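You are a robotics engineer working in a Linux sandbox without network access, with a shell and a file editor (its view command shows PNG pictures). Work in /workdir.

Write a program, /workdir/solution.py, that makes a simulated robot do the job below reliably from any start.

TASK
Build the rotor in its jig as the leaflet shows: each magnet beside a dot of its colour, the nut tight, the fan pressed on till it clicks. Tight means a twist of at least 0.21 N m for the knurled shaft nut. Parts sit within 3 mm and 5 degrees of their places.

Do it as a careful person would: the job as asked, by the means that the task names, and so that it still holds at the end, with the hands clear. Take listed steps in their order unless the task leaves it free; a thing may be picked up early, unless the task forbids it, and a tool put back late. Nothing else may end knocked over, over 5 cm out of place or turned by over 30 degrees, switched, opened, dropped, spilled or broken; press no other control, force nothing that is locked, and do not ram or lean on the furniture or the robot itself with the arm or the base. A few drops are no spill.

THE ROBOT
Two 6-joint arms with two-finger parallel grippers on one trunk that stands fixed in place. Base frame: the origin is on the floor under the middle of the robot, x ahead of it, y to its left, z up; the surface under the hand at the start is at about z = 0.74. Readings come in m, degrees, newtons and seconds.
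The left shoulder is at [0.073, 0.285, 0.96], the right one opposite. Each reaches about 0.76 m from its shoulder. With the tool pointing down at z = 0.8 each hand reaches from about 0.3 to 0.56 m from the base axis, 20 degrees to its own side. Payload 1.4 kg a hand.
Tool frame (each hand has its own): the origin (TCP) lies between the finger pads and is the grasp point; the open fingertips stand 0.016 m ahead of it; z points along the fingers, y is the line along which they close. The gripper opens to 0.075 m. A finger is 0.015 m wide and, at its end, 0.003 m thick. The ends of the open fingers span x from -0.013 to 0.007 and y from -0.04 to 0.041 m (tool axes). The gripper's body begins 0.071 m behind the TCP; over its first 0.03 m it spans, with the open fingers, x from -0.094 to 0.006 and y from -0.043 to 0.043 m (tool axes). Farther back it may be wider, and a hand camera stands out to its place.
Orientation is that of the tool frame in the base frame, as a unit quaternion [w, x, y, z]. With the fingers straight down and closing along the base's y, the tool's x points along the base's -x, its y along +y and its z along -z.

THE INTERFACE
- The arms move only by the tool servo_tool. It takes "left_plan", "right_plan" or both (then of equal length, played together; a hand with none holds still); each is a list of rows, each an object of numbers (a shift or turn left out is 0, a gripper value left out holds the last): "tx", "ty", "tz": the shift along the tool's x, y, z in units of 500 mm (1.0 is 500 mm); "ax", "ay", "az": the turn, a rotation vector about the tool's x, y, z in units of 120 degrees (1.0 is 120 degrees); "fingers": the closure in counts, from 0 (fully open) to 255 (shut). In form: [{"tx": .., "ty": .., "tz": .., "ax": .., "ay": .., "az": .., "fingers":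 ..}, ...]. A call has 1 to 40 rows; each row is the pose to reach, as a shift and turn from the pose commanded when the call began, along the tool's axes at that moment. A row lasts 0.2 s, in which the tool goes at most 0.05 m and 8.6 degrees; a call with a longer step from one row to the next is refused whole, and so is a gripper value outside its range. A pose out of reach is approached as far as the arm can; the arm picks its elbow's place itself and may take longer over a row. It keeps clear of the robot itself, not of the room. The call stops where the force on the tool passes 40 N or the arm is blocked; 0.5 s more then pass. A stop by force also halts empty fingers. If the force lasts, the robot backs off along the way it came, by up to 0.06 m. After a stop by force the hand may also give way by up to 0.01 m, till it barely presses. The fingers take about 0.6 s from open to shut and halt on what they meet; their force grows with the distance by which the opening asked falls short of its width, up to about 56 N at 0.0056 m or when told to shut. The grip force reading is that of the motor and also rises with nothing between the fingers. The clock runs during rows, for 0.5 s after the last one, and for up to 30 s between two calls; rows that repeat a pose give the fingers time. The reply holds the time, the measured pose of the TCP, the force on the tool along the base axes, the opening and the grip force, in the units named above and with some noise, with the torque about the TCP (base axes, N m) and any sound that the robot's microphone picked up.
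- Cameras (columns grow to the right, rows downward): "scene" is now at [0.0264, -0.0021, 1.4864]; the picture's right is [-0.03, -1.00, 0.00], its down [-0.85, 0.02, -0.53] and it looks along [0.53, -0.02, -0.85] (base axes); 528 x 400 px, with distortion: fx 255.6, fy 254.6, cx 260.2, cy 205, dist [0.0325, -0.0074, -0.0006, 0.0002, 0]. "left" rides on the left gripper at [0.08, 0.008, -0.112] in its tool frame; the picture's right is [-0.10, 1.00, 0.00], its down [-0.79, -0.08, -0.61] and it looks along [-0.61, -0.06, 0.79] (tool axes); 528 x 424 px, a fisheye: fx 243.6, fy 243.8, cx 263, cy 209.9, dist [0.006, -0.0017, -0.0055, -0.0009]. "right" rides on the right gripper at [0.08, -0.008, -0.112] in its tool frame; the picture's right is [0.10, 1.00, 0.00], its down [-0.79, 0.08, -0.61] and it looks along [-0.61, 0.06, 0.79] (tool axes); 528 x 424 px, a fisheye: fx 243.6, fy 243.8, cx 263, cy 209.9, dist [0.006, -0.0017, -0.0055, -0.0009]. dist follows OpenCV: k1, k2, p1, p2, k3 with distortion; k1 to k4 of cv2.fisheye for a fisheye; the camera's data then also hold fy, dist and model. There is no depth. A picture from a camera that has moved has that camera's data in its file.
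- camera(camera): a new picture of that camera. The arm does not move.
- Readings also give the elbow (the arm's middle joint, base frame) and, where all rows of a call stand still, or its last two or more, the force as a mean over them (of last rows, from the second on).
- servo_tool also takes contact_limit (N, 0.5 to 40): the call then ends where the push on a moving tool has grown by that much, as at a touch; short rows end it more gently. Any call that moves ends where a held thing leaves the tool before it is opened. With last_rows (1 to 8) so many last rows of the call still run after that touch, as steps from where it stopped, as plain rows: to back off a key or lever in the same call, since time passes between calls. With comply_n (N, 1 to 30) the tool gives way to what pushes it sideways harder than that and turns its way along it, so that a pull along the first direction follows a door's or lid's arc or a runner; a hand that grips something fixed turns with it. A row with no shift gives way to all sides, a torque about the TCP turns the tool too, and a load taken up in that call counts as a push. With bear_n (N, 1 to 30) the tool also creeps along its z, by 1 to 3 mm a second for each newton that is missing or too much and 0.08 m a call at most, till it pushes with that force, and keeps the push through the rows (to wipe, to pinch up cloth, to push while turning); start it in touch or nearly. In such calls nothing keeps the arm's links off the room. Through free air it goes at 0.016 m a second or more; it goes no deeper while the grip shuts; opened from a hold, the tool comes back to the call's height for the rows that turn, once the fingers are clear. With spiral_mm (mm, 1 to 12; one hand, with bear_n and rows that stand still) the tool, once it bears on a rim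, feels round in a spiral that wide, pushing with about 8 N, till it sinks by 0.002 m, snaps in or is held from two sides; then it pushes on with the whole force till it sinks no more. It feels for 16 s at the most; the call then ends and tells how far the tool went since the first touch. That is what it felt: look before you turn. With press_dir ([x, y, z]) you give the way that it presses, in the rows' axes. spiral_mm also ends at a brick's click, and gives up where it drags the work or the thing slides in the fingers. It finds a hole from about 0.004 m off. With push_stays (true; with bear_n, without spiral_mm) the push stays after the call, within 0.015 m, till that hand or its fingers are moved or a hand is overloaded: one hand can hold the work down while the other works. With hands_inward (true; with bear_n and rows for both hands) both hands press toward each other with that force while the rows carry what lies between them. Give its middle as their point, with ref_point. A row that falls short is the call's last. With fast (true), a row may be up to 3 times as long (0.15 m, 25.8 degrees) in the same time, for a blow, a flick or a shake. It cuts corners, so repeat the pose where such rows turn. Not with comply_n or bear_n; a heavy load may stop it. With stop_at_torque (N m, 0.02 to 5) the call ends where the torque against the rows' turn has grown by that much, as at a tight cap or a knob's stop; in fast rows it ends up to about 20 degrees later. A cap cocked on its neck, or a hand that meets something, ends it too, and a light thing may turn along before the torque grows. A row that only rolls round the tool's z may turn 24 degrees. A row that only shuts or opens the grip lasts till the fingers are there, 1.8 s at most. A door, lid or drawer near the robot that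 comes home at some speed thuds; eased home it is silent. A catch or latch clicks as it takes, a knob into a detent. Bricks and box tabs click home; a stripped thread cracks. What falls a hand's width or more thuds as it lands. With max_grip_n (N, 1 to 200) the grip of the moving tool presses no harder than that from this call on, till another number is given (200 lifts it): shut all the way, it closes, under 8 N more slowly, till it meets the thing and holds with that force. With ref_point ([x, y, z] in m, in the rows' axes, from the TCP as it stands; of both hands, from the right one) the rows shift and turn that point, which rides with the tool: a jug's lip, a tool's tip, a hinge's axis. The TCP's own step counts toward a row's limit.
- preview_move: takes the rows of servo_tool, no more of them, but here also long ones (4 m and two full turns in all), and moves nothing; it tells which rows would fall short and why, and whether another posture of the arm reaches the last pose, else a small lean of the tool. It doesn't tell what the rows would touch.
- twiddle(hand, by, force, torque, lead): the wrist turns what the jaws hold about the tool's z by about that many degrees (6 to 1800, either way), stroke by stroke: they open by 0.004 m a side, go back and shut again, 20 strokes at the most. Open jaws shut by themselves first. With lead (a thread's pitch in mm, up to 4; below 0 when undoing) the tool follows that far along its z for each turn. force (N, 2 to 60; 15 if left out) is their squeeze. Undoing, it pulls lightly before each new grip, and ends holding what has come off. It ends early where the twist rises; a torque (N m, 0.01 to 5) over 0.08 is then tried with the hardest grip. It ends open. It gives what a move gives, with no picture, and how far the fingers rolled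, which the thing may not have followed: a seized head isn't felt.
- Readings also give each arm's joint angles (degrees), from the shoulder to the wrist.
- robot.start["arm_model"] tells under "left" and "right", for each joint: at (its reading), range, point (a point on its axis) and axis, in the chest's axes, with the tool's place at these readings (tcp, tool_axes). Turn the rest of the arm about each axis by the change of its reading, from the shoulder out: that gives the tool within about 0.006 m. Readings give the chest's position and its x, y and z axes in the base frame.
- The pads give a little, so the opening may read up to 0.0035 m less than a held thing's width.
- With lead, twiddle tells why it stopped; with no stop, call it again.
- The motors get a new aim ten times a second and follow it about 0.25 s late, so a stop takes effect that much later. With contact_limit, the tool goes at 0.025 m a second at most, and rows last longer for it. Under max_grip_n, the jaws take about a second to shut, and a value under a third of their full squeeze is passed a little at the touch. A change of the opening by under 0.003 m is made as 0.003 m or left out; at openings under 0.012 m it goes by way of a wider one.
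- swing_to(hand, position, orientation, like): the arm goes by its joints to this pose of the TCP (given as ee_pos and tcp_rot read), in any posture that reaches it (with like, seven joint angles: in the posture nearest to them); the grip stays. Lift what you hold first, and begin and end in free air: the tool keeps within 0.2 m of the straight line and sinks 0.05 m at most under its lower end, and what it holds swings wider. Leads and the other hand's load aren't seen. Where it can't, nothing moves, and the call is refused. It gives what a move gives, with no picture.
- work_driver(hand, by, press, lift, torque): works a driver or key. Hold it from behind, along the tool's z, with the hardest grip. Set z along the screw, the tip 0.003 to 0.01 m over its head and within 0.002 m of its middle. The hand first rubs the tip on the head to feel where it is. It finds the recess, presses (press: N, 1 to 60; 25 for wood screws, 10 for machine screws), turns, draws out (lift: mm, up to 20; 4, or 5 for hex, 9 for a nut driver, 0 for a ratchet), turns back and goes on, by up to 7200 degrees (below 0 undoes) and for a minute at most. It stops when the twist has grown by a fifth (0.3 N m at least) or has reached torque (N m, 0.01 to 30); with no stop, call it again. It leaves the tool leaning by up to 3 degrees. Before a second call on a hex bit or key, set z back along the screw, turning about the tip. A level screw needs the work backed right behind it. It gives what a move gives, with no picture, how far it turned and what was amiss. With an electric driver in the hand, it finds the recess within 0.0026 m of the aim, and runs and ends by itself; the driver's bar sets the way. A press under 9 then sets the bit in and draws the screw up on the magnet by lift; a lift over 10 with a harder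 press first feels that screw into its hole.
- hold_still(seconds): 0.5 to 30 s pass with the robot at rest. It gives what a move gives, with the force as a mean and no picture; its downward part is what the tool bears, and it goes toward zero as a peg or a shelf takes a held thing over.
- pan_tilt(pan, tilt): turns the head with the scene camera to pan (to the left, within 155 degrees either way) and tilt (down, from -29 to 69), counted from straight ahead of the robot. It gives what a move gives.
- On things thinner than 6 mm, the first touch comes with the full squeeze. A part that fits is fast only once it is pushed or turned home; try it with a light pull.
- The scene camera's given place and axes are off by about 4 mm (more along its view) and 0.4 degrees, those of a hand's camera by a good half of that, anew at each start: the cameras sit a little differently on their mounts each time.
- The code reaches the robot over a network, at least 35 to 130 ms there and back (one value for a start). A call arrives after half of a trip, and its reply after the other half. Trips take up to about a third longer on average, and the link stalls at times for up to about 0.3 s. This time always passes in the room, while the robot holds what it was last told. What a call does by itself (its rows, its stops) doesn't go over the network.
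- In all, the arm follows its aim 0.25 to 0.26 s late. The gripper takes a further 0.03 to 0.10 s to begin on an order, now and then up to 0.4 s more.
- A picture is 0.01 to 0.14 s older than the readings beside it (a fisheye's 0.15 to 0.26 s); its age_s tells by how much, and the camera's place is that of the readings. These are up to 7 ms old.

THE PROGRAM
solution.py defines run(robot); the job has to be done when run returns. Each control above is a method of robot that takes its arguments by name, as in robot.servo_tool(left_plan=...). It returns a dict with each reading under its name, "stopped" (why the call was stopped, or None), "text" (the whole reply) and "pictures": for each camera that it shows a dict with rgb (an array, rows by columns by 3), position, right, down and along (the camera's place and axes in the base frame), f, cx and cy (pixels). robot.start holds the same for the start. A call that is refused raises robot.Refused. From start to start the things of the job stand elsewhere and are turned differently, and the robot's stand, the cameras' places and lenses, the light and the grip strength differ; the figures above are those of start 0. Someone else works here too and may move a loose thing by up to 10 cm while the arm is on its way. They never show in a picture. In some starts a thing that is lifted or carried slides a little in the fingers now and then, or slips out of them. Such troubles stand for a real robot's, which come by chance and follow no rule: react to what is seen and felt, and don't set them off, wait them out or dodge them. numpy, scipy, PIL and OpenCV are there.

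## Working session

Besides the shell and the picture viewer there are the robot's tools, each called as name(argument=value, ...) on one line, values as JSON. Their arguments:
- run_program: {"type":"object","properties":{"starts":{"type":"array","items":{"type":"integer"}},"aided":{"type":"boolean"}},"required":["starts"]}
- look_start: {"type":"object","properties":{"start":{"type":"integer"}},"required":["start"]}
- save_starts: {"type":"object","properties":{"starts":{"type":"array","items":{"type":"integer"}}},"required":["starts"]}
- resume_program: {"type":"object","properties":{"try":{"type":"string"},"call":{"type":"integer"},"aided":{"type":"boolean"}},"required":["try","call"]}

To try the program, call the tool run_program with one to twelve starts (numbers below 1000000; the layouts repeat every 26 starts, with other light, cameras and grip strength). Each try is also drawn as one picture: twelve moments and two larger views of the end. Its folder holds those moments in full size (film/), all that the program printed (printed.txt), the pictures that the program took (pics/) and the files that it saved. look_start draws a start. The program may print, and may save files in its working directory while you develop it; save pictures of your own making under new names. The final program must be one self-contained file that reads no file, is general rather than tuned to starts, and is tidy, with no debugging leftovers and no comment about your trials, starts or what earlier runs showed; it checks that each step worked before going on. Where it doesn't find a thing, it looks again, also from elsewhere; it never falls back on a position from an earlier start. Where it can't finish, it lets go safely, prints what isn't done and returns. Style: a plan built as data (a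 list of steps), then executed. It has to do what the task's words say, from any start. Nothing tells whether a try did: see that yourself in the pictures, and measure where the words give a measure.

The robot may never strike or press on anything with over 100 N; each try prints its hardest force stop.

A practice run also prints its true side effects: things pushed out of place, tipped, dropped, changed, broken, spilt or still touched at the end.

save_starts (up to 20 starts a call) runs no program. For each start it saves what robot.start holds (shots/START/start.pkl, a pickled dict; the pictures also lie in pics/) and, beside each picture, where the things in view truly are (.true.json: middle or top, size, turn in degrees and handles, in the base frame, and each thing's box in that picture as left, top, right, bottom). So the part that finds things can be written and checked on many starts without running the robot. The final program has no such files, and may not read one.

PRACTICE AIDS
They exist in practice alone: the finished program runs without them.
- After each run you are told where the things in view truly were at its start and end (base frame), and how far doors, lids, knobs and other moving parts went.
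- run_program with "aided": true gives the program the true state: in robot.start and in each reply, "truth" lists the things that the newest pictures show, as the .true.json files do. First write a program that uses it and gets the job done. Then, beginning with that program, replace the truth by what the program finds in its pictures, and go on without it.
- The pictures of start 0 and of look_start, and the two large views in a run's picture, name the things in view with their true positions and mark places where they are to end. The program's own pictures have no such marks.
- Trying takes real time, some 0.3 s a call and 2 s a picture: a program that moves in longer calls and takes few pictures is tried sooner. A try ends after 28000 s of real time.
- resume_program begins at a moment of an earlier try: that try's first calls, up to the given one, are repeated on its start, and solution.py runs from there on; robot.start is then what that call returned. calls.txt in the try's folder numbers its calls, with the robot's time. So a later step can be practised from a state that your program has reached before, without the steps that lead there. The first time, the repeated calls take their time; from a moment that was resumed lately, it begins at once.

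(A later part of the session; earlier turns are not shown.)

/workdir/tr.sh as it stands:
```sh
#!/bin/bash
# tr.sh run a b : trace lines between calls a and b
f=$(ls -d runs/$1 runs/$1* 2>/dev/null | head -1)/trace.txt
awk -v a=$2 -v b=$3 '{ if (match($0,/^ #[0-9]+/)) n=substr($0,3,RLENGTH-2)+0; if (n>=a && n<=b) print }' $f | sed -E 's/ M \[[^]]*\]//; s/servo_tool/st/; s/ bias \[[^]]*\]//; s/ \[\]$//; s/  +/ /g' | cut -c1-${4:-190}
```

run_program(starts=[0,2,3,4,6,10,13,16,18,19], aided=true)

```text
start 0: the program ran to its end; ended at 327 s after 187 calls; force stops 0; side effects: none; picture: runs/047_start0/film.png
truly, at the start (base frame, m): collared shaft middle [0.423, 0.203, 0.797], turned -64.0 degrees; slotted core middle [0.344, 0.042, 0.756], turned -101.0 degrees; brass end ring middle [0.614, -0.154, 0.747], turned -115.0 degrees; red magnet middle [0.402, -0.17, 0.761], turned -71.0 degrees; blue magnet middle [0.417, -0.215, 0.761], turned -71.0 degrees; red magnet middle [0.432, -0.259, 0.761], turned -71.0 degrees; blue magnet middle [0.447, -0.155, 0.761], turned -71.0 degrees; red magnet middle [0.462, -0.199, 0.761], turned -71.0 degrees; blue magnet middle [0.477, -0.244, 0.761], turned -71.0 degrees; knurled shaft nut middle [0.589, -0.225, 0.746], turned 67.0 degrees; cooling fan middle [0.665, -0.308, 0.747], turned -167.0 degrees; magnet holder middle [0.439, -0.207, 0.747], turned -71.0 degrees; shaft holder middle [0.605, 0.04, 0.754], turned -90.0 degrees
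truly, at the end (base frame, m): collared shaft middle [0.535, -0.1, 0.814], turned -91.0 degrees; slotted core middle [0.344, 0.042, 0.756], turned -101.0 degrees; brass end ring middle [0.614, -0.154, 0.747], turned -115.0 degrees; red magnet middle [0.402, -0.17, 0.761], turned -71.0 degrees; blue magnet middle [0.417, -0.215, 0.761], turned -71.0 degrees; red magnet middle [0.432, -0.259, 0.761], turned -71.0 degrees; blue magnet middle [0.447, -0.155, 0.761], turned -71.0 degrees; red magnet middle [0.462, -0.199, 0.761], turned -71.0 degrees; blue magnet middle [0.477, -0.244, 0.761], turned -71.0 degrees; knurled shaft nut middle [0.589, -0.225, 0.746], turned 67.0 degrees; cooling fan middle [0.665, -0.308, 0.747], turned -167.0 degrees; shaft holder middle [0.605, 0.04, 0.754], turned -90.0 degrees; magnet holder middle [0.439, -0.207, 0.747], turned -71.0 degrees; leaflet middle [0.815, 0.017, 0.873], turned -106.0 degrees
#42 set the shaft into the jig: the shaft slipped out of the fingers
#84 set the shaft into the jig: the shaft has tipped in the fingers
#187 done, twist 0.00 t 326.0

start 2: the program ran to its end; ended at 1921 s after 1020 calls; force stops 0; side effects: none; picture: runs/047_start2/film.png
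truly, at the start (base frame, m): collared shaft middle [0.395, 0.127, 0.797], turned -50.0 degrees; slotted core middle [0.647, 0.039, 0.756], turned -154.0 degrees; brass end ring middle [0.43, 0.221, 0.747], turned 126.0 degrees; red magnet middle [0.407, 0.003, 0.761], turned -55.0 degrees; blue magnet middle [0.434, -0.035, 0.761], turned -55.0 degrees; red magnet middle [0.461, -0.074, 0.761], turned -55.0 degrees; blue magnet middle [0.446, 0.031, 0.761], turned -55.0 degrees; red magnet middle [0.473, -0.008, 0.761], turned -55.0 degrees; blue magnet middle [0.5, -0.046, 0.761], turned -55.0 degrees; knurled shaft nut middle [0.619, -0.086, 0.746], turned 108.0 degrees; cooling fan middle [0.673, -0.16, 0.747], turned -2.0 degrees; magnet holder middle [0.454, -0.022, 0.747], turned -55.0 degrees; shaft holder middle [0.605, 0.24, 0.754], turned -90.0 degrees
truly, at the end (base frame, m): collared shaft middle [0.394, -0.112, 0.76], turned 88.0 degrees; slotted core middle [0.647, 0.039, 0.756], turned -154.0 degrees; brass end ring middle [0.43, 0.221, 0.747], turned 126.0 degrees; red magnet middle [0.407, 0.003, 0.761], turned -55.0 degrees; blue magnet middle [0.434, -0.035, 0.761], turned -55.0 degrees; red magnet middle [0.461, -0.074, 0.761], turned -55.0 degrees; blue magnet middle [0.446, 0.031, 0.761], turned -55.0 degrees; red magnet middle [0.473, -0.008, 0.761], turned -55.0 degrees; blue magnet middle [0.5, -0.046, 0.761], turned -55.0 degrees; knurled shaft nut middle [0.619, -0.086, 0.746], turned 108.0 degrees; cooling fan middle [0.673, -0.16, 0.747], turned -2.0 degrees
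#36 set the shaft into the jig: the shaft slipped out of the fingers
#92 set the shaft into the jig: the arm can't go there
#105 letting go: the arm can't go there
#153 set the shaft into the jig: the shaft slipped out of the fingers
#181 set the shaft into the jig: the shaft isn't where it was
#202 set the shaft into the jig: the shaft isn't where it was
#265 set the shaft into the jig: the shaft isn't where it was
#350 set the shaft into the jig: the shaft can't be found
#433 set the shaft into the jig: the shaft can't be found
#516 set the shaft into the jig: the shaft can't be found
#599 set the shaft into the jig: the shaft can't be found
#682 set the shaft into the jig: the shaft can't be found
#765 set the shaft into the jig: the shaft can't be found
#848 set the shaft into the jig: the shaft can't be found
#931 set the shaft into the jig: the shaft can't be found
#1014 set the shaft into the jig: the shaft can't be found
#1020 NOT DONE set the shaft into the jig

start 3: the program ran to its end; ended at 169 s after 116 calls; force stops 0; side effects: none; picture: runs/047_start3/film.png
truly, at the start (base frame, m): collared shaft middle [0.44, 0.122, 0.797], turned 103.0 degrees; slotted core middle [0.43, 0.009, 0.756], turned 153.0 degrees; brass end ring middle [0.457, 0.223, 0.747], turned -119.0 degrees; red magnet middle [0.422, -0.076, 0.761], turned -86.0 degrees; blue magnet middle [0.426, -0.123, 0.761], turned -86.0 degrees; red magnet middle [0.43, -0.17, 0.761], turned -86.0 degrees; blue magnet middle [0.47, -0.073, 0.761], turned -86.0 degrees; red magnet middle [0.474, -0.119, 0.761], turned -86.0 degrees; blue magnet middle [0.477, -0.166, 0.761], turned -86.0 degrees; knurled shaft nut middle [0.6, -0.118, 0.746], turned 76.0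 degrees; cooling fan middle [0.711, -0.23, 0.747], turned -125.0 degrees; magnet holder middle [0.45, -0.121, 0.747], turned -86.0 degrees; shaft holder middle [0.605, 0.19, 0.754], turned -90.0 degrees
truly, at the end (base frame, m): collared shaft middle [0.535, 0.05, 0.814], turned -90.0 degrees; slotted core middle [0.43, 0.009, 0.756], turned 153.0 degrees; brass end ring middle [0.457, 0.223, 0.747], turned -119.0 degrees; red magnet middle [0.422, -0.076, 0.761], turned -86.0 degrees; blue magnet middle [0.426, -0.123, 0.761], turned -86.0 degrees; red magnet middle [0.43, -0.17, 0.761], turned -86.0 degrees; blue magnet middle [0.47, -0.073, 0.761], turned -86.0 degrees; red magnet middle [0.474, -0.119, 0.761], turned -86.0 degrees; blue magnet middle [0.477, -0.166, 0.761], turned -86.0 degrees; knurled shaft nut middle [0.6, -0.118, 0.746], turned 76.0 degrees; cooling fan middle [0.711, -0.23, 0.747], turned -125.0 degrees; shaft holder middle [0.607, 0.191, 0.754], turned -91.0 degrees; magnet holder middle [0.45, -0.121, 0.747], turned -86.0 degrees; leaflet middle [0.847, 0.061, 0.873], turned -86.0 degrees
#35 set the shaft into the jig: the shaft slipped out of the fingers
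#116 done, twist 0.00 t 168.8

start 4: the program ran to its end; ended at 256 s after 166 calls; force stops 0; side effects: none; picture: runs/047_start4/film.png
truly, at the start (base frame, m): collared shaft middle [0.659, 0.132, 0.797], turned 21.0 degrees; slotted core middle [0.387, 0.075, 0.756], turned 97.0 degrees; brass end ring middle [0.489, 0.452, 0.747], turned 142.0 degrees; red magnet middle [0.471, -0.055, 0.761], turned -90.0 degrees; blue magnet middle [0.471, -0.102, 0.761], turned -90.0 degrees; red magnet middle [0.472, -0.149, 0.761], turned -90.0 degrees; blue magnet middle [0.519, -0.055, 0.761], turned -90.0 degrees; red magnet middle [0.519, -0.102, 0.761], turned -90.0 degrees; blue magnet middle [0.52, -0.149, 0.761], turned -90.0 degrees; knurled shaft nut middle [0.685, 0.014, 0.746], turned 22.0 degrees; cooling fan middle [0.655, -0.088, 0.747], turned -38.0 degrees; magnet holder middle [0.495, -0.102, 0.747], turned -90.0 degrees; shaft holder middle [0.605, 0.24, 0.754], turned -90.0 degrees
truly, at the end (base frame, m): collared shaft middle [0.535, 0.1, 0.814], turned -89.0 degrees; slotted core middle [0.387, 0.075, 0.756], turned 97.0 degrees; brass end ring middle [0.489, 0.452, 0.747], turned 142.0 degrees; red magnet middle [0.471, -0.055, 0.761], turned -90.0 degrees; blue magnet middle [0.471, -0.102, 0.761], turned -90.0 degrees; red magnet middle [0.472, -0.149, 0.761], turned -90.0 degrees; blue magnet middle [0.519, -0.055, 0.761], turned -90.0 degrees; red magnet middle [0.519, -0.102, 0.761], turned -90.0 degrees; blue magnet middle [0.52, -0.149, 0.761], turned -90.0 degrees; knurled shaft nut middle [0.685, 0.014, 0.746], turned 22.0 degrees; cooling fan middle [0.655, -0.088, 0.747], turned -38.0 degrees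; shaft holder middle [0.606, 0.243, 0.754], turned -90.0 degrees; magnet holder middle [0.495, -0.102, 0.747], turned -90.0 degrees; leaflet middle [0.822, 0.064, 0.873], turned -92.0 degrees
#37 set the shaft into the jig: the shaft slipped out of the fingers
#166 done, twist 0.00 t 255.3

start 6: the program ran to its end; ended at 1688 s after 797 calls; force stops 0; side effects: none; picture: runs/047_start6/film.png
truly, at the start (base frame, m): collared shaft middle [0.436, 0.118, 0.797], turned -36.0 degrees; slotted core middle [0.615, 0.381, 0.756], turned 30.0 degrees; brass end ring middle [0.465, 0.276, 0.747], turned 83.0 degrees; red magnet middle [0.414, -0.009, 0.761], turned -58.0 degrees; blue magnet middle [0.438, -0.049, 0.761], turned -58.0 degrees; red magnet middle [0.463, -0.089, 0.761], turned -58.0 degrees; blue magnet middle [0.455, 0.016, 0.761], turned -58.0 degrees; red magnet middle [0.479, -0.024, 0.761], turned -58.0 degrees; blue magnet middle [0.504, -0.064, 0.761], turned -58.0 degrees; knurled shaft nut middle [0.625, -0.064, 0.746], turned -44.0 degrees; cooling fan middle [0.647, -0.15, 0.747], turned 35.0 degrees; magnet holder middle [0.459, -0.036, 0.747], turned -58.0 degrees
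truly, at the end (base frame, m): collared shaft middle [0.553, 0.099, 0.764], turned -87.0 degrees; slotted core middle [0.615, 0.381, 0.756], turned 30.0 degrees; brass end ring middle [0.465, 0.276, 0.747], turned 83.0 degrees; red magnet middle [0.414, -0.009, 0.761], turned -58.0 degrees; blue magnet middle [0.438, -0.049, 0.761], turned -58.0 degrees; red magnet middle [0.463, -0.089, 0.761], turned -58.0 degrees; blue magnet middle [0.455, 0.016, 0.761], turned -58.0 degrees; red magnet middle [0.479, -0.024, 0.761], turned -58.0 degrees; blue magnet middle [0.504, -0.064, 0.761], turned -58.0 degrees; knurled shaft nut middle [0.625, -0.064, 0.746], turned -44.0 degrees; cooling fan middle [0.647, -0.15, 0.747], turned 35.0 degrees
#35 set the shaft into the jig: the shaft slipped out of the fingers
#82 set the shaft into the jig: the shaft can't be found
#128 set the shaft into the jig: the shaft can't be found
#174 set the shaft into the jig: the shaft can't be found
#230 set the shaft into the jig: the shaft can't be found
#276 set the shaft into the jig: the shaft can't be found
#332 set the shaft into the jig: the shaft can't be found
#388 set the shaft into the jig: the shaft can't be found
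#444 set the shaft into the jig: the shaft can't be found
#500 set the shaft into the jig: the shaft can't be found
#556 set the shaft into the jig: the shaft can't be found
#622 set the shaft into the jig: the shaft can't be found
#678 set the shaft into the jig: the shaft can't be found
#736 set the shaft into the jig: the shaft can't be found
#792 set the shaft into the jig: the shaft can't be found
#797 NOT DONE set the shaft into the jig

start 10: the program ran to its end; ended at 1335 s after 758 calls; force stops 0; side effects: none; picture: runs/047_start10/film.png
truly, at the start (base frame, m): collared shaft middle [0.45, 0.163, 0.797], turned 122.0 degrees; slotted core middle [0.568, 0.435, 0.756], turned -13.0 degrees; brass end ring middle [0.421, 0.278, 0.747], turned 170.0 degrees; red magnet middle [0.432, -0.022, 0.761], turned -60.0 degrees; blue magnet middle [0.456, -0.063, 0.761], turned -60.0 degrees; red magnet middle [0.479, -0.104, 0.761], turned -60.0 degrees; blue magnet middle [0.473, 0.002, 0.761], turned -60.0 degrees; red magnet middle [0.497, -0.039, 0.761], turned -60.0 degrees; blue magnet middle [0.521, -0.079, 0.761], turned -60.0 degrees; knurled shaft nut middle [0.602, 0.024, 0.746], turned -42.0 degrees; cooling fan middle [0.649, -0.064, 0.747], turned 180.0 degrees; magnet holder middle [0.476, -0.051, 0.747], turned -60.0 degrees
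truly, at the end (base frame, m): collared shaft middle [0.585, 0.15, 0.814], turned -91.0 degrees; slotted core middle [0.568, 0.435, 0.756], turned -13.0 degrees; brass end ring middle [0.421, 0.278, 0.747], turned 170.0 degrees; red magnet middle [0.432, -0.022, 0.761], turned -60.0 degrees; blue magnet middle [0.456, -0.063, 0.761], turned -60.0 degrees; red magnet middle [0.479, -0.104, 0.761], turned -60.0 degrees; blue magnet middle [0.473, 0.002, 0.761], turned -60.0 degrees; red magnet middle [0.497, -0.039, 0.761], turned -60.0 degrees; blue magnet middle [0.521, -0.079, 0.761], turned -60.0 degrees; knurled shaft nut middle [0.602, 0.024, 0.746], turned -42.0 degrees; cooling fan middle [0.649, -0.064, 0.747], turned 180.0 degrees; shaft holder middle [0.651, 0.293, 0.754], turned -90.0 degrees; magnet holder middle [0.476, -0.051, 0.747], turned -60.0 degrees; leaflet middle [0.887, 0.144, 0.873], turned -83.0 degrees
#37 set the shaft into the jig: the shaft slipped out of the fingers
#59 set the shaft into the jig: the shaft slipped out of the fingers
#123 set the shaft into the jig: the shaft can't be found
#179 set the shaft into the jig: the shaft can't be found
#235 set the shaft into the jig: the shaft can't be found
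#261 set the shaft into the jig: the shaft isn't where it was
#324 set the shaft into the jig: the shaft can't be found
#382 set the shaft into the jig: the shaft can't be found
#438 set the shaft into the jig: the shaft can't be found
#496 set the shaft into the jig: the shaft can't be found
#758 done, twist 0.00 t 1334.4

start 13: the program ran to its end; ended at 184 s after 116 calls; force stops 0; side effects: none; picture: runs/047_start13/film.png
truly, at the start (base frame, m): collared shaft middle [0.657, -0.08, 0.797], turned 97.0 degrees; slotted core middle [0.521, 0.259, 0.756], turned 20.0 degrees; brass end ring middle [0.408, 0.067, 0.747], turned -162.0 degrees; red magnet middle [0.427, -0.119, 0.761], turned -66.0 degrees; blue magnet middle [0.446, -0.162, 0.761], turned -66.0 degrees; red magnet middle [0.465, -0.205, 0.761], turned -66.0 degrees; blue magnet middle [0.471, -0.1, 0.761], turned -66.0 degrees; red magnet middle [0.49, -0.143, 0.761], turned -66.0 degrees; blue magnet middle [0.509, -0.186, 0.761], turned -66.0 degrees; knurled shaft nut middle [0.587, -0.117, 0.746], turned 19.0 degrees; cooling fan middle [0.654, -0.225, 0.747], turned 28.0 degrees; magnet holder middle [0.468, -0.152, 0.747], turned -66.0 degrees; shaft holder middle [0.605, 0.14, 0.754], turned -90.0 degrees
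truly, at the end (base frame, m): collared shaft middle [0.535, 0.0, 0.814], turned -89.0 degrees; slotted core middle [0.521, 0.259, 0.756], turned 20.0 degrees; brass end ring middle [0.408, 0.067, 0.747], turned -162.0 degrees; red magnet middle [0.427, -0.119, 0.761], turned -66.0 degrees; blue magnet middle [0.446, -0.162, 0.761], turned -66.0 degrees; red magnet middle [0.465, -0.205, 0.761], turned -66.0 degrees; blue magnet middle [0.471, -0.1, 0.761], turned -66.0 degrees; red magnet middle [0.49, -0.143, 0.761], turned -66.0 degrees; blue magnet middle [0.509, -0.186, 0.761], turned -66.0 degrees; knurled shaft nut middle [0.587, -0.117, 0.746], turned 19.0 degrees; cooling fan middle [0.654, -0.225, 0.747], turned 28.0 degrees; shaft holder middle [0.609, 0.137, 0.754], turned -90.0 degrees; magnet holder middle [0.468, -0.152, 0.747], turned -66.0 degrees; leaflet middle [0.847, -0.038, 0.873], turned -88.0 degrees
#116 done, twist 0.00 t 183.4

start 16: the program ran to its end; ended at 335 s after 207 calls; force stops 0; side effects: none; picture: runs/047_start16/film.png
truly, at the start (base frame, m): collared shaft middle [0.591, 0.272, 0.797], turned 2.0 degrees; slotted core middle [0.363, -0.08, 0.756], turned 60.0 degrees; brass end ring middle [0.452, 0.068, 0.747], turned -72.0 degrees; red magnet middle [0.435, -0.215, 0.761], turned -83.0 degrees; blue magnet middle [0.44, -0.261, 0.761], turned -83.0 degrees; red magnet middle [0.446, -0.308, 0.761], turned -83.0 degrees; blue magnet middle [0.482, -0.209, 0.761], turned -83.0 degrees; red magnet middle [0.488, -0.256, 0.761], turned -83.0 degrees; blue magnet middle [0.493, -0.302, 0.761], turned -83.0 degrees; knurled shaft nut middle [0.721, -0.096, 0.746], turned 56.0 degrees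; cooling fan middle [0.649, -0.275, 0.747], turned 6.0 degrees; shaft holder middle [0.605, 0.04, 0.754], turned -90.0 degrees; magnet holder middle [0.464, -0.259, 0.747], turned -83.0 degrees
truly, at the end (base frame, m): collared shaft middle [0.535, -0.1, 0.814], turned -89.0 degrees; slotted core middle [0.363, -0.08, 0.756], turned 60.0 degrees; brass end ring middle [0.523, 0.033, 0.747], turned -68.0 degrees; red magnet middle [0.435, -0.215, 0.761], turned -83.0 degrees; blue magnet middle [0.44, -0.261, 0.761], turned -83.0 degrees; red magnet middle [0.446, -0.308, 0.761], turned -83.0 degrees; blue magnet middle [0.482, -0.209, 0.761], turned -83.0 degrees; red magnet middle [0.488, -0.256, 0.761], turned -83.0 degrees; blue magnet middle [0.493, -0.302, 0.761], turned -83.0 degrees; knurled shaft nut middle [0.721, -0.096, 0.746], turned 56.0 degrees; cooling fan middle [0.649, -0.275, 0.747], turned 6.0 degrees; magnet holder middle [0.464, -0.259, 0.747], turned -83.0 degrees; shaft holder middle [0.605, 0.041, 0.754], turned -89.0 degrees; leaflet middle [0.858, -0.077, 0.873], turned -91.0 degrees
#43 set the shaft into the jig: the shaft slipped out of the fingers
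#207 done, twist 0.00 t 334.8

start 18: the program ran to its end; ended at 220 s after 132 calls; force stops 0; side effects: none; picture: runs/047_start18/film.png
truly, at the start (base frame, m): collared shaft middle [0.478, 0.069, 0.797], turned 164.0 degrees; slotted core middle [0.434, 0.18, 0.756], turned 143.0 degrees; brass end ring middle [0.329, 0.188, 0.747], turned -15.0 degrees; red magnet middle [0.444, -0.013, 0.761], turned -115.0 degrees; blue magnet middle [0.424, -0.056, 0.761], turned -115.0 degrees; red magnet middle [0.404, -0.098, 0.761], turned -115.0 degrees; blue magnet middle [0.487, -0.033, 0.761], turned -115.0 degrees; red magnet middle [0.467, -0.076, 0.761], turned -115.0 degrees; blue magnet middle [0.448, -0.119, 0.761], turned -115.0 degrees; knurled shaft nut middle [0.692, 0.022, 0.746], turned 146.0 degrees; cooling fan middle [0.612, -0.027, 0.747], turned -14.0 degrees; magnet holder middle [0.446, -0.066, 0.747], turned -115.0 degrees; shaft holder middle [0.655, 0.24, 0.754], turned -90.0 degrees
truly, at the end (base frame, m): collared shaft middle [0.585, 0.1, 0.814], turned -91.0 degrees; slotted core middle [0.434, 0.18, 0.756], turned 143.0 degrees; brass end ring middle [0.329, 0.188, 0.747], turned -15.0 degrees; red magnet middle [0.444, -0.013, 0.761], turned -115.0 degrees; blue magnet middle [0.424, -0.056, 0.761], turned -115.0 degrees; red magnet middle [0.404, -0.098, 0.761], turned -115.0 degrees; blue magnet middle [0.487, -0.034, 0.761], turned -115.0 degrees; red magnet middle [0.467, -0.076, 0.761], turned -115.0 degrees; blue magnet middle [0.447, -0.119, 0.761], turned -115.0 degrees; knurled shaft nut middle [0.692, 0.022, 0.746], turned 146.0 degrees; cooling fan middle [0.617, -0.048, 0.747],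 turned -22.0 degrees; shaft holder middle [0.655, 0.24, 0.754], turned -90.0 degrees; magnet holder middle [0.445, -0.066, 0.747], turned -115.0 degrees; leaflet middle [0.85, 0.062, 0.873], turned -91.0 degrees
#36 set the shaft into the jig: the shaft slipped out of the fingers
#132 done, twist 0.00 t 219.4

start 19: the program ran to its end; ended at 295 s after 188 calls; force stops 0; side effects: none; picture: runs/047_start19/film.png
truly, at the start (base frame, m): collared shaft middle [0.399, 0.33, 0.797], turned 135.0 degrees; slotted core middle [0.704, 0.017, 0.756], turned -34.0 degrees; brass end ring middle [0.531, 0.135, 0.747], turned -137.0 degrees; red magnet middle [0.403, -0.058, 0.761], turned -93.0 degrees; blue magnet middle [0.4, -0.105, 0.761], turned -93.0 degrees; red magnet middle [0.398, -0.152, 0.761], turned -93.0 degrees; blue magnet middle [0.45, -0.06, 0.761], turned -93.0 degrees; red magnet middle [0.448, -0.107, 0.761], turned -93.0 degrees; blue magnet middle [0.446, -0.154, 0.761], turned -93.0 degrees; knurled shaft nut middle [0.706, -0.1, 0.746], turned -26.0 degrees; cooling fan middle [0.627, -0.149, 0.747], turned -27.0 degrees; magnet holder middle [0.424, -0.106, 0.747], turned -93.0 degrees; shaft holder middle [0.655, 0.14, 0.754], turned -90.0 degrees
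truly, at the end (base frame, m): collared shaft middle [0.585, 0.0, 0.814], turned -91.0 degrees; slotted core middle [0.704, 0.017, 0.756], turned -34.0 degrees; brass end ring middle [0.531, 0.135, 0.747], turned -137.0 degrees; red magnet middle [0.403, -0.058, 0.761], turned -93.0 degrees; blue magnet middle [0.4, -0.105, 0.761], turned -93.0 degrees; red magnet middle [0.398, -0.152, 0.761], turned -93.0 degrees; blue magnet middle [0.45, -0.06, 0.761], turned -93.0 degrees; red magnet middle [0.448, -0.107, 0.761], turned -93.0 degrees; blue magnet middle [0.446, -0.154, 0.761], turned -93.0 degrees; knurled shaft nut middle [0.706, -0.1, 0.746], turned -26.0 degrees; cooling fan middle [0.627, -0.149, 0.747], turned -27.0 degrees; shaft holder middle [0.657, 0.142, 0.754], turned -90.0 degrees; magnet holder middle [0.424, -0.106, 0.747], turned -93.0 degrees; leaflet middle [0.894, -0.007, 0.873], turned -90.0 degrees
#38 set the shaft into the jig: the shaft slipped out of the fingers
#188 done, twist 0.00 t 294.2
```

```bash
cd /workdir; ./tr.sh 047_start2 60 352 200 | grep -v "settle" | cut -c1-200 | grep -vE "^ #[0-9]+ st [lr] 200" | head -120
```

```text
 #61 look l [ 1.2 1.5 -0.3] ho93 ji90 st94 co72 sh18 ri92 nu88
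examined shaft False (336.4 54.0 35.9) tilt 53.3,13.9 yaw -165.4 TRUE (349 65 -22) tilt 106 yaw 21
 #63 look l [ 0. -1.6 0.7] ho91 ji88 st100 sh9 ri92
spot shaft True (404.0 70.5 35.9) tilt -53.3,-13.9 yaw 14.6 TRUE (349 65 -22) tilt 106 yaw 21
 #65 look l [-0.2 0.4 -0.4] ho92 ji84 st97 co75 sh29 ri92 nu88
spot shaft True (397.4 86.2 35.9) tilt -47.9,-27.2 yaw 29.6 TRUE (349 65 -22) tilt 106 yaw 21
 #67 look l [ 2. 1.3 -0.7] ho93 ji76 co79 sh56 nu96
 #69 look l [-1. -1.7 0.3] ho86 ji90 st95 co75 sh55 ri96 nu83
examined shaft True (401.6 80.0 35.9) tilt -51.9,-18.4 yaw 19.5 TRUE (349 65 -22) tilt 106 yaw 21
located shaft (401.6 80.0 35.9) tilt -51.9,-18.4 yaw 19.5 TRUE (349 65 -22) tilt 106 yaw 21 
way shaft 24.0 left cost 24.0 w13 pitch 83 via (609.7 234.0 0.0) tilt -0.1,-0.0 yaw -0.6
 #72 look l [-1. 1.4 -1.8] ho76 ji77 sh51 ri89 nu56
 #74 look l [ 0.4 -0.6 0.3] ho92 sh24 ri82
 #76 look l [-0.1 0.1 -0.2] ho93 sh21 ri85
attached shaft (401.8 79.9 35.9) tilt -51.9,-18.4 yaw 19.6 TRUE (349 66 -22) tilt 106 yaw 19
 #83 look l [-0.3 -0.6 2. ] ho84 ji64 co68 sh19 ri77 nu54 held shaft [0. 0. 0. 0. 0. 0.]
 #83 look l [0. 0. 0.] ho89 ji66 co72 sh29 ri77 nu54 held shaft [ 0. -0. 0. -0. 0. 0.]
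 #83 look l [ 0. -0. 0.] ho94 ji66 co73 sh26 ri77 nu54 held shaft [ 0. 0. 0. 0. 0. -0.]
 #85 look l [-0.3 -0.5 -0.7] ho94 ji65 co75 sh30 ri74 nu58 held shaft [ 0. -0. 0. -0. -0. 0.]
 #85 look l [-0. -0.1 -0.1] ho94 ji65 co76 sh29 ri74 nu58 held shaft [ 0. -0. 0. -0. -0. 0.]
 #85 look l [-0. -0. -0.] ho94 ji66 co78 sh32 ri74 nu58 held shaft [-0. 0. 0. 0. 0. 0.]
 #87 look l [-0.1 -0.3 -0.3] ho89 ji69 co74 sh23 ri74 nu62 held shaft [ 0. 0. 0. -0. -0. 0.]
 #87 look l [-0. -0.1 -0. ] ho89 ji70 co79 sh29 ri74 nu58 held shaft [0. 0. 0. 0. 0. 0.]
 #87 look l [-0. -0. -0.] ho89 ji71 co75 sh23 ri74 nu66 held shaft [ 0. -0. 0. -0. -0. 0.]
 #89 look l [0.5 0.8 0.9] ho84 ji69 co75 sh16 ri76 nu58 held shaft [ 0. -0. 0. -0. -0. 0.]
 #89 look l [0.1 0.2 0.1] ho84 ji70 co77 sh14 ri76 nu58 held shaft [0. 0. 0. 0. 0. 0.]
 #89 look l [0. 0.1 0. ] ho89 ji69 co76 sh10 ri76 nu62 held shaft [ 0. -0. 0. -0. -0. -0.]
 #91 look l [-0.2 -1.1 0.3] ho94 ji70 co71 sh18 ri75 nu62 held shaft [ 0. -0. 0. -0. -0. -0.]
 #91 look l [-0. -0.2 -0. ] ho94 ji69 co78 sh14 ri75 nu62 held shaft [ 0. -0. 0. -0. -0. 0.]
 #91 look l [-0. -0.1 -0. ] ho94 ji69 co73 sh17 ri75 nu62 held shaft [-0. 0. 0. 0. 0. 0.]
 #92 st l F [3.2, 1.3, -4.7] w 13.2 g 50.3 ['left hand out of reach, approached as far as the arm can: row 2 (row 2: joint 6 at its end (1 is at the shoulder); short by 0.003 m and 2.0 degrees)']
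!! set the shaft into the jig: the arm can't go there
 #96 look l [0.4 1.2 1. ] ho89 ji71 co77 sh11 ri76 nu58 held shaft [ 0. 0. 0. 0. -0. -0.]
 #96 look l [-0. 0.1 0. ] ho89 ji72 co80 sh14 ri76 nu58 held shaft [0. 0. 0. 0. 0. 0.]
 #96 look l [0. 0. 0.] ho89 ji72 co74 sh26 ri76 nu58 held shaft [ 0. 0. 0. 0. -0. -0.]
 #98 look l [-0.1 0.4 -0.2] ho89 ji71 co72 sh28 ri73 nu66 held shaft [0. 0. 0. 0. 0. 0.]
 #98 look l [-0. 0.1 0. ] ho89 ji69 co64 sh6 ri73 nu66 held shaft [ 0. 0. 0. -0. 0. 0.]
 #98 look l [-0. 0. 0.] ho89 ji72 co62 sh0 ri73 nu66 held shaft [0. 0. 0. 0. 0. 0.]
 #100 look l [0. 0. 0.] ho89 ji75 co72 sh27 ri76 nu66 held shaft [0. 0. 0. 0. 0. 0.]
 #100 look l [0. 0. 0.] ho89 ji75 co76 sh18 ri76 nu66 held shaft [0. 0. 0. 0. 0. 0.]
 #100 look l [0. 0. 0.] ho89 ji75 co74 sh22 ri76 nu66 held shaft [ 0. -0. 0. -0. -0. 0.]
 #102 look l [ 0. 0.2 -0.2] ho89 ji71 co78 sh18 ri74 nu75 held shaft [0. 0. 0. 0. 0. 0.]
 #102 look l [0. 0. 0.] ho89 ji71 co79 sh18 ri74 nu75 held shaft [ 0. 0. 0. -0. 0. 0.]
 #102 look l [0. 0. 0.] ho89 ji71 co74 sh13 ri74 nu75 held shaft [ 0. 0. 0. 0. 0. -0.]
 #104 look l [-0.4 -1.7 0.6] ho89 ji76 co62 sh22 ri78 nu70 held shaft [-0. 0. 0. 0. 0. 0.]
 #104 look l [-0. -0.2 -0. ] ho89 ji76 co67 sh20 ri78 nu75 held shaft [ 0. -0. 0. -0. -0. 0.]
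 #104 look l [-0. -0.1 -0. ] ho89 ji78 co76 sh22 ri78 nu75 held shaft [ 0. 0. 0. 0. -0. -0.]
 #105 st l F [2.0, 1.5, -4.4] w 13.2 g 50.1 ['left hand out of reach, approached as far as the arm can: row 3 (row 3: joint 6 at its end (1 is at the shoulder); short by 0.003 m and 2.0 degrees)']
!! letting go: the arm can't go there
 #112 look l [ 1. -0.3 0.2] ho94 ji70 st93 fa87 sh13 ri93 nu50 held shaft [-0. -0. 0. 0. -0. 0.]
 #112 look l [0. 0. 0.] ho96 ji71 st93 fa87 sh24 ri93 nu54 held shaft [-0. 0. 0. -0. -0. 0.]
 #112 look l [0. 0. 0.] ho96 ji86 st93 fa87 sh10 ri93 nu54 held shaft [ 0. 0. -0. -0. 0. 0.]
 #114 look l [-0.4 0.1 -0.3] ho96 ji90 st93 fa93 sh30 ri92 nu57 held shaft [ 0. -0. -0. 0. 0. -0.]
 #121 look l [0.5 0.5 0. ] ho90 ji78 st72 fa85 sh22 ri88 nu78 held shaft [-0. -0. 0. 0. -0. 0.]
 #130 look l [ 0.3 -0.3 0.1] ho96 ji76 st90 sh12 ri90 nu50 held shaft [0. 0. 0. 0. 0. 0.]
 feel 1.4 (0, 0, 0) -> [-0.2 0.8 2.3] F [0.3, 0.4, -0.2] TRUE (443 125 -18) tilt 108 yaw 0
 #136 look l [ 0.1 -0.2 0.9] ho95 ji64 st96 co75 sh5 ri100 nu87
rests shaft False [-37.9 25.5 40.7] TRUE (438 125 -22) tilt 106 yaw 0
 #138 look l [ 1.4 1.7 -0.1] ho98 ji64 st88 co78 sh50
spot shaft True (494.7 117.0 35.9) tilt -55.1,1.3 yaw -1.4 TRUE (438 125 -22) tilt 106 yaw 0
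 #140 look l [-0.3 0.7 -1.3] ho91 ji66 st100 fa100 co79 sh45 nu92
 #142 look l [-0.8 -1.6 -0.2] ho100 ji73 st92 fa94 co72 sh70 ri97 nu88
examined shaft True (495.4 119.0 35.9) tilt -55.0,1.8 yaw -1.8 TRUE (438 125 -22) tilt 106 yaw 0
located shaft (495.4 119.0 35.9) tilt -55.0,1.8 yaw -1.8 TRUE (438 125 -22) tilt 106 yaw 0 
way shaft 6.1 left cost 6.1 w13 pitch 58 via (610.6 234.6 0.1) tilt -0.1,-0.1 yaw -0.6
 #146 look l [1.3 0.5 1.2] ho68 ji41 st45 co53 sh36 ri89
 #148 look l [-0.1 -0.5 0.3] ho56 ji45 st57 sh50 ri88
 #150 look l [-0.1 -0.1 0.2] ho50 ji62 st57 sh44 ri77
attached shaft (495.3 119.2 35.9) tilt -55.0,1.7 yaw -1.7 TRUE (438 125 -23) tilt 106 yaw -3
 #153 st l F [-0.3, 1.0, -1.6] w 0.0 g 38.9 ['heard: thud', 'stopped in row 4 (left hand): the held thing left the tool; the commanded pose is now the measured one']
!! set the shaft into the jig: the shaft slipped out of the fingers
 #159 look l [0.7 0.9 0.6] ho95 ji67 st98 co74 sh6 ri100 nu94
rests shaft False [-41.2 22.8 -0.3] TRUE (370 149 -30) tilt 106 yaw -18
 #161 look l [-0.4 -1.5 -0.3] ho97 ji56 st93 co78 sh2 nu95
spot shaft False (498.2 117.6 0.0) tilt 0.0,0.0 yaw 0.0 TRUE (370 149 -30) tilt 106 yaw -18
examined shaft False (498.2 117.6 0.0) tilt 0.0,0.0 yaw 0.0 TRUE (370 149 -30) tilt 106 yaw -18
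 #163 look l [-0.1 0.8 0.3] ji71 st94 co84 sh7 ri100 nu96
spot shaft True (400.4 194.4 35.9) tilt -0.4,-55.1 yaw 89.6 TRUE (370 149 -30) tilt 106 yaw -18
 #167 look l [-0.2 -0.7 0.9] ho98 ji85 st98 co70 sh13 ri94
spot shaft True (423.3 130.6 35.9) tilt -53.1,14.7 yaw -15.4 TRUE (370 149 -30) tilt 106 yaw -18
 #169 look l [ 0.7 1.3 -0.1] ho88 ji89 st91 co74 sh39 ri97
 #171 look l [-0.3 -1.2 0.6] ho98 ji83 st91 co76 sh61 ri94 nu96
 #173 look l [0.3 1.4 0.1] ho94 ji81 st100 co75 sh63 ri94 nu87
examined shaft True (426.2 136.8 35.9) tilt -54.1,10.5 yaw -10.9 TRUE (370 149 -30) tilt 106 yaw -18
located shaft (426.2 136.8 35.9) tilt -54.1,10.5 yaw -10.9 TRUE (370 149 -30) tilt 106 yaw -18 
way shaft 12.5 left cost 12.5 w13 pitch 76 via (610.4 234.4 0.1) tilt -0.1,-0.1 yaw -0.6
 #176 look l [0.6 1. 0.1] ho100 ji64 st43 co47 sh34 ri98
 #178 look l [ 0.4 -0.4 0.5] ho46 st12 sh17 ri94
 #181 look l [-0.3 0.2 -0. ] ho46 st0 sh15 ri95
!! set the shaft into the jig: the shaft isn't where it was
 #186 look l [ 0.4 -0.4 0.6] ho97 ji73 st98 co76 sh5 ri100 nu92
rests shaft False [-113.7 41. 35.4] TRUE (370 149 -30) tilt 106 yaw -18
 #188 look l [ 0.2 0. -0.3] ho95 ji83 st98 co74 sh65 ri94 nu89
spot shaft True (425.0 135.2 35.9) tilt -54.2,9.9 yaw -10.4 TRUE (370 149 -30) tilt 106 yaw -18
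 #190 look l [ 0.4 1.1 -0.1] ho93 ji86 st91 co78 sh39 ri96
 #192 look l [-0.3 -1.6 0.9] ho98 ji83 st94 co78 sh68 ri94 nu100
 #194 look l [ 0.7 1.4 -0. ] ho94 ji80 st96 co71 sh63 ri95 nu100
examined shaft True (426.3 137.2 35.9) tilt -54.1,10.4 yaw -10.9 TRUE (370 149 -30) tilt 106 yaw -18
located shaft (426.3 137.2 35.9) tilt -54.1,10.4 yaw -10.9 TRUE (370 149 -30) tilt 106 yaw -18 
way shaft 20.5 left cost 20.5 w13 pitch 76 via (610.2 234.4 0.1) tilt -0.2,-0.1 yaw -0.6
 #197 look l [0.5 0.9 0.2] ho100 ji67 st38 co60 sh32 ri100
 #199 look l [ 0.4 -0.4 0.4] ho53 st25 sh22 ri94
 #202 look l [-0.8 0.3 -0.3] ho46 st23 sh11 ri97
!! set the shaft into the jig: the shaft isn't where it was
 #207 look l [ 0.1 -0.7 0.8] ho96 ji71 st98 co74 sh8 ri100 nu92
rests shaft False [-113.4 41.8 35.4] TRUE (370 149 -30) tilt 106 yaw -18
 #209 look l [ 0.8 1.1 -0.8] ho93 ji81 st94 co69 sh56 ri95 nu89
spot shaft True (425.5 136.2 35.9) tilt -54.2,9.6 yaw -10.0 TRUE (370 149 -30) tilt 106 yaw -18
 #211 look l [0.3 1. 0.1] ho92 ji86 st100 co75 sh38 ri96
 #213 look l [-0.3 -1.7 0.7] ho100 ji84 st97 co76 sh63 ri92 nu96
 #215 look l [0.5 1.3 0.2] ho92 ji85 st96 co75 sh60 ri95 nu94
examined shaft True (426.2 136.8 35.9) tilt -54.1,10.5 yaw -11.0 TRUE (370 149 -30) tilt 106 yaw -18
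located shaft (426.2 136.8 35.9) tilt -54.1,10.5 yaw -11.0 TRUE (370 149 -30) tilt 106 yaw -18 
way shaft 24.3 right cost 0.9 w5 pitch 104 via (437.6 -177.5 35.9) tilt -47.7,27.5 yaw -30.0
 #221 look r [ 6.6 -4.4 -0.5] ho100 ji88 st85 sh40 ri95
 #223 look r [ 2.9 -2.7 -0.1] ho95 ji81 st70 sh28 ri80
 #225 look r [ 0.7 -0.5 0.4] ho100 ji81 st69 sh25 ri81
attached shaft (421.2 136.8 28.0) tilt -56.2,11.2 yaw -11.3 TRUE (367 152 -10) tilt 90 yaw -11
 #231 look r [-1.8 1.6 0.6] ho23 fa84 co70 sh25 nu82 held shaft [ 0. 0. 0. -0. 0. 0.]
 #231 look r [-0.4 -0.2 0.1] ho23 fa88 co70 sh26 nu82 held shaft [ 0. 0. 0. -0. 0. 0.]
```

```bash
cd /workdir; ./tr.sh 047_start6 35 130 200 | grep -v "settle" | cut -c1-200 | grep -vE "^ #[0-9]+ st [lr] 200" | head -50; cat t50.py; cat sv.py
```

```text
!! set the shaft into the jig: the shaft slipped out of the fingers
 #40 look l [0.6 0.9 0.6] ho100 ji68 st96 fa84 sh13 nu96
rests shaft False [-108.2 37. -0.1] TRUE (553 99 -13) tilt 98 yaw 3
 #42 look l [2.3 0.6 1. ] ho100 ji78 st96 sh3 nu92
spot shaft False (480.9 87.2 0.0) tilt 0.0,0.0 yaw 0.0 TRUE (553 99 -13) tilt 98 yaw 3
examined shaft False (480.9 87.2 0.0) tilt 0.0,0.0 yaw 0.0 TRUE (553 99 -13) tilt 98 yaw 3
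 #44 look l [-1. 1.6 0.1] ho100 ji80 st100 fa94 co85 sh3 ri100 nu96
spot shaft False (659.1 190.5 6.0) tilt -0.1,0.0 yaw -0.0 TRUE (553 99 -13) tilt 98 yaw 3
 #48 look l [ 0.1 -0.6 0.8] ho94 ji76 ri94
spot shaft False (659.1 190.5 6.0) tilt -0.1,0.0 yaw -0.0 TRUE (553 99 -13) tilt 98 yaw 3
 #50 look l [-0.4 -0.1 0.2] ho98 ji77 st100 co80 sh2 nu92
spot shaft False (659.1 190.5 6.0) tilt -0.1,0.0 yaw -0.0 TRUE (553 99 -13) tilt 98 yaw 3
 #52 look l [-0.2 0.8 1.4] ho100 ji74 st100 co87 sh9 ri88
spot shaft False (659.1 190.5 6.0) tilt -0.1,0.0 yaw -0.0 TRUE (553 99 -13) tilt 98 yaw 3
 #55 look r [0.4 0.4 0.9] ho97
spot shaft True (463.6 482.6 4.8) tilt -12.4,-46.4 yaw 75.0 TRUE (553 99 -13) tilt 98 yaw 3
 #58 look l [-0.6 -0.5 0.7] st93 co85 sh0 ri85
spot shaft False (463.6 482.6 4.8) tilt -12.4,-46.4 yaw 75.0 TRUE (553 99 -13) tilt 98 yaw 3
examined shaft False (463.6 482.6 4.8) tilt -12.4,-46.4 yaw 75.0 TRUE (553 99 -13) tilt 98 yaw 3
 #61 look r [ 0.3 -2.3 -0. ] ho98 ji81 fa91 nu96
spot shaft True (581.5 114.2 35.9) tilt -55.1,0.0 yaw -0.0 TRUE (553 99 -13) tilt 98 yaw 3
 #64 look l [-0.1 -0.8 -0.3] ho100 ji86 st100 fa92 co91 sh49 nu95
spot shaft True (845.7 505.9 4.8) tilt -32.4,-35.5 yaw 47.5 TRUE (553 99 -13) tilt 98 yaw 3
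 #66 look l [-0.7 1.9 -0.8] ji74 st90 co80 sh2 ri98
 #68 look l [ 0.5 -2.5 0.1] co81 sh11
 #70 look l [-0.5 2.4 0.9] ji100 st97 co80 sh5 ri83
examined shaft False (845.7 505.9 4.8) tilt -32.4,-35.5 yaw 47.5 TRUE (553 99 -13) tilt 98 yaw 3
 #73 look r [-0.7 0.8 -0.5] ho86 fa85 nu96
spot shaft True (562.9 160.7 4.8) tilt 2.1,-48.0 yaw 92.5 TRUE (553 99 -13) tilt 98 yaw 3
 #76 look l [-0.2 -0.7 -0.2] ho98 ji77 st100 fa94 co90 sh17 ri88 nu96
spot shaft True (785.2 523.9 4.8) tilt -32.4,-35.5 yaw 47.5 TRUE (553 99 -13) tilt 98 yaw 3
 #78 look l [-0.3 1.4 -0. ] co83 sh1 ri98
 #80 look l [ 0.7 -2.3 0.4] co79 sh12
 #82 look l [-0.8 2.3 0.8] ji92 st100 co81 sh1 ri81
examined shaft False (785.2 523.9 4.8) tilt -32.4,-35.5 yaw 47.5 TRUE (553 99 -13) tilt 98 yaw 3
!! set the shaft into the jig: the shaft can't be found
 #86 look l [-0.7 -0.2 -1.6] ho98 ji65 st98 fa72 sh6 nu93
rests shaft False [192.7 476.1 6.7] TRUE (553 99 -13) tilt 98 yaw 3
 #88 look l [-0.4 0.9 1.2] ji92 st97 co81 sh0 ri83
spot shaft False (785.2 523.9 4.8) tilt -32.4,-35.5 yaw 47.5 TRUE (553 99 -13) tilt 98 yaw 3
examined shaft False (785.2 523.9 4.8) tilt -32.4,-35.5 yaw 47.5 TRUE (553 99 -13) tilt 98 yaw 3
 #90 look l [ 0.1 -0.4 -1.6] ho96 ji82 st96 co84 sh2 ri95 nu96
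spot shaft False (659.5 188.9 6.0) tilt -0.1,0.1 yaw -0.6 TRUE (553 99 -13) tilt 98 yaw 3
 #94 look l [ 0.4 -0.2 -0.2] ho100 ji76 ri90
spot shaft False (659.5 188.9 6.0) tilt -0.1,0.1 yaw -0.6 TRUE (553 99 -13) tilt 98 yaw 3
 #96 look l [-0.6 -0. -0. ] ho98 ji72 st100 co84 sh1 nu96
spot shaft False (659.5 188.9 6.0) tilt -0.1,0.1 yaw -0.6 TRUE (553 99 -13) tilt 98 yaw 3
 #98 look l [0.3 1. 1.1] ho100 ji75 st91 co86 sh2 ri93
spot shaft False (659.5 188.9 6.0) tilt -0.1,0.1 yaw -0.6 TRUE (553 99 -13) tilt 98 yaw 3
 #101 look r [0.5 0.1 0.8] ho95
# replay spot+observe on toppled things: t50 run kind a b
from dev import *
run,kind,a,b=findrun(sys.argv[1]),sys.argv[2],int(sys.argv[3]),int(sys.argv[4])
NAMES = {'shaft': 'collared', 'core': 'core', 'red': 'red m', 'blue': 'blue m','nut':'nut','fan':'fan','ring':'ring'}
class FB(Bench):
    def __init__(s,w): s.world=w;s.part={t.kind:t for t in w.things};s.part.setdefault('rotor',None)
    def inspect(s,*a,**k): return s.world.view(name,pic)
tr=None;last=0;ims=[]
for e in load(run):
    if e[0]=='call':
        tr=e[4].get('truth') or tr
        if e[4].get('pictures'): pics=e[4]['pictures']
    if e[0]=='obs' and e[1]<a and e[1]>a-30: w=unp(e[5])
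    if e[0]=='obs' and a<=e[1]<=b and e[1]!=last or e[0]=='call' and a<=e[1]<=b and 'scene' in (e[4].get('pictures') or {}):
        last=e[1];name=e[2] if e[0]=='obs' else 'scene'
        if e[0]=='obs': w=unp(e[5])
        else:
            for h in HANDS: w.note(h,PARKED[h])
        if any(t.hand for t in w.things): continue
        pic=unpack(pics[name]);v=w.view(name,pic)
        if name!='scene' and v.eye[2]<TABLE+.17: continue
        T=[t for t in tr if NAMES[kind] in t['name']]
        if not T: continue
        t=[t for t in w.things if t.kind==kind][-1];T=sorted(T,key=lambda t:-t['tilt'])
        t0=time.time();B=FB(w);fits=[];f0=View.find
        def f(s,l): r=f0(s,l);fits.append(r[kind]);return r
        View.find=f;ok=B.spot(t,v);View.find=f0;sh=0
        if name!='scene':
            if kind in OVERTURNED and not B.toppled(t): B.read_face(t)
            sh=w.observe(name,pic).get(t,0)
        P=w.pose(t);mid=carry(P,t.shapes[0].middle);T=T[0]
        print(e[1],name,ok,'%.2f'%fits[0].likeness,'share %.2f'%sh,'tilt %.0f'%(tilt_of(P)/DEG),'axis %.0f'%(np.arctan2(-P[1,2],-P[0,2])/DEG),(mid-T['centre'])*1e3,'propped' if w.cover[t.states,t.states][2,2]>1e-5 else '','| true',T['tilt'],T['yaw'],'%.1fs'%(time.time()-t0))
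        if len(ims)<12:
            u=v.pixel(np.array(T['centre']));k=w.things.index(t);sc=3 if kind in MAGNETS+('nut',) else 2
            im=cv2.getRectSubPix(overlay(w.scene(),pic,w.view(name,pic).camera,sc,bodies=[k]),(200,200),(int(u[0]*sc),int(u[1]*sc)));im=np.ascontiguousarray(im if name=='scene' else im[::-1,::-1]);cv2.putText(im,'%d %s'%(e[1],name),(5,20),0,.6,(0,255,255),2);ims.append(im)
mont(ims,'v/%s.png'%(sys.argv[5] if len(sys.argv)>5 else 'a'),cols=7)
# sv.py run n,n,.. [half] [scale] [raw|before|both] [focus kind]
from dev import *
run=findrun(sys.argv[1]);ns=[int(a) for a in sys.argv[2].split(',')]
half=int(sys.argv[3]) if len(sys.argv)>3 else 100;scale=int(sys.argv[4]) if len(sys.argv)>4 else 3
mode=sys.argv[5] if len(sys.argv)>5 else 'after';focus=sys.argv[6] if len(sys.argv)>6 else None
ims=[]
for n,name,k,pic,b,a in looks(run):
    if n not in ns: continue
    w=unp(b if mode=='before' else a)
    if name!='scene': w.note(name,pic.told@inverse(MOUNT[name]))
    v=w.view(name,pic)
    p=carry(w.pose([t for t in w.things if t.kind==focus][0]),np.array([0,0,.02])) if focus else carry(w.tool(name),np.array([0.01,0,.03])) if name!='scene' else w.things[2].base[:3,3]
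    u=v.pixel(p)
    for m in (['raw','after'] if mode=='both' else [mode]):
        im=overlay(w.scene(),pic,v.camera,scale,bodies=[] if m=='raw' else None)
        im=cv2.getRectSubPix(im,(2*half*scale,2*half*scale),(int(u[0]*scale),int(u[1]*scale)))
        im=np.ascontiguousarray(im if name=='scene' else im[::-1,::-1]);cv2.putText(im,str(n),(5,20),0,.7,(0,255,255),2);ims.append(im)
mont(ims,'v/a.png',cols=min(len(ims),max(1,1500//(2*half*scale))))
```

```bash
cd /workdir; ./tr.sh 047_start2 231 440 200 | grep -E "^(spot|exam|!!|located|rests)" | head -30; python3 sv.py 047_start2 74,76,83,89,148,150 110 2 after; cp v/a.png v/b.png; python3 sv.py 047_start6 42,50,61,64 110 3 after jig
```

```text
spot shaft True (449.5 -113.3 35.9) tilt -55.1,0.0 yaw -0.0 TRUE (394 -112 -22) tilt 106 yaw 178
examined shaft True (448.9 -120.2 35.9) tilt -55.0,2.5 yaw -2.6 TRUE (394 -112 -22) tilt 106 yaw 178
located shaft (448.9 -120.2 35.9) tilt -55.0,2.5 yaw -2.6 TRUE (394 -112 -22) tilt 106 yaw 178 
!! set the shaft into the jig: the shaft isn't where it was
rests shaft False [ -87.9 -214.3 34.8] TRUE (394 -112 -22) tilt 106 yaw 178
spot shaft True (779.8 -32.5 4.8) tilt -32.4,35.5 yaw -47.5 TRUE (394 -112 -22) tilt 106 yaw 178
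examined shaft False (779.8 -32.5 4.8) tilt -32.4,35.5 yaw -47.5 TRUE (394 -112 -22) tilt 106 yaw 178
spot shaft True (452.4 -118.0 35.9) tilt -55.1,0.5 yaw -0.5 TRUE (394 -112 -22) tilt 106 yaw 178
spot shaft True (782.0 -33.2 4.8) tilt -32.4,35.5 yaw -47.6 TRUE (394 -112 -22) tilt 106 yaw 178
examined shaft False (782.0 -33.2 4.8) tilt -32.4,35.5 yaw -47.6 TRUE (394 -112 -22) tilt 106 yaw 178
spot shaft True (440.9 -90.4 4.8) tilt -25.9,-40.5 yaw 57.4 TRUE (394 -112 -22) tilt 106 yaw 178
spot shaft True (793.9 -25.6 4.8) tilt -40.5,25.9 yaw -32.6 TRUE (394 -112 -22) tilt 106 yaw 178
examined shaft False (793.9 -25.6 4.8) tilt -40.5,25.9 yaw -32.6 TRUE (394 -112 -22) tilt 106 yaw 178
spot shaft True (436.1 -85.8 4.8) tilt -25.9,-40.5 yaw 57.4 TRUE (394 -112 -22) tilt 106 yaw 178
spot shaft True (787.6 -32.5 4.8) tilt -32.4,35.5 yaw -47.6 TRUE (394 -112 -22) tilt 106 yaw 178
examined shaft False (787.6 -32.5 4.8) tilt -32.4,35.5 yaw -47.6 TRUE (394 -112 -22) tilt 106 yaw 178
spot shaft False (787.6 -32.5 4.8) tilt -32.4,35.5 yaw -47.6 TRUE (394 -112 -22) tilt 106 yaw 178
spot shaft True (450.7 -118.4 35.9) tilt -55.0,2.5 yaw -2.6 TRUE (394 -112 -22) tilt 106 yaw 178
spot shaft True (787.8 -27.2 4.8) tilt -40.3,26.2 yaw -33.1 TRUE (394 -112 -22) tilt 106 yaw 178
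examined shaft False (787.8 -27.2 4.8) tilt -40.3,26.2 yaw -33.1 TRUE (394 -112 -22) tilt 106 yaw 178
spot shaft True (838.2 12.6 4.8) tilt -42.9,-21.7 yaw 26.9 TRUE (394 -112 -22) tilt 106 yaw 178
spot shaft True (839.6 13.3 4.8) tilt -42.9,-21.7 yaw 26.9 TRUE (394 -112 -22) tilt 106 yaw 178
examined shaft False (839.6 13.3 4.8) tilt -42.9,-21.7 yaw 26.9 TRUE (394 -112 -22) tilt 106 yaw 178
spot shaft True (839.1 18.2 4.8) tilt -35.8,-32.1 yaw 41.9 TRUE (394 -112 -22) tilt 106 yaw 178
spot shaft True (841.9 4.7 4.8) tilt -47.0,-9.9 yaw 11.9 TRUE (394 -112 -22) tilt 106 yaw 178
examined shaft False (841.9 4.7 4.8) tilt -47.0,-9.9 yaw 11.9 TRUE (394 -112 -22) tilt 106 yaw 178
!! set the shaft into the jig: the shaft can't be found
rests shaft False [305.4 -82.8 6.1] TRUE (394 -112 -22) tilt 106 yaw 178
spot shaft True (839.4 4.9 4.8) tilt -47.0,-9.9 yaw 11.9 TRUE (394 -112 -22) tilt 106 yaw 178
examined shaft False (839.4 4.9 4.8) tilt -47.0,-9.9 yaw 11.9 TRUE (394 -112 -22) tilt 106 yaw 178
```

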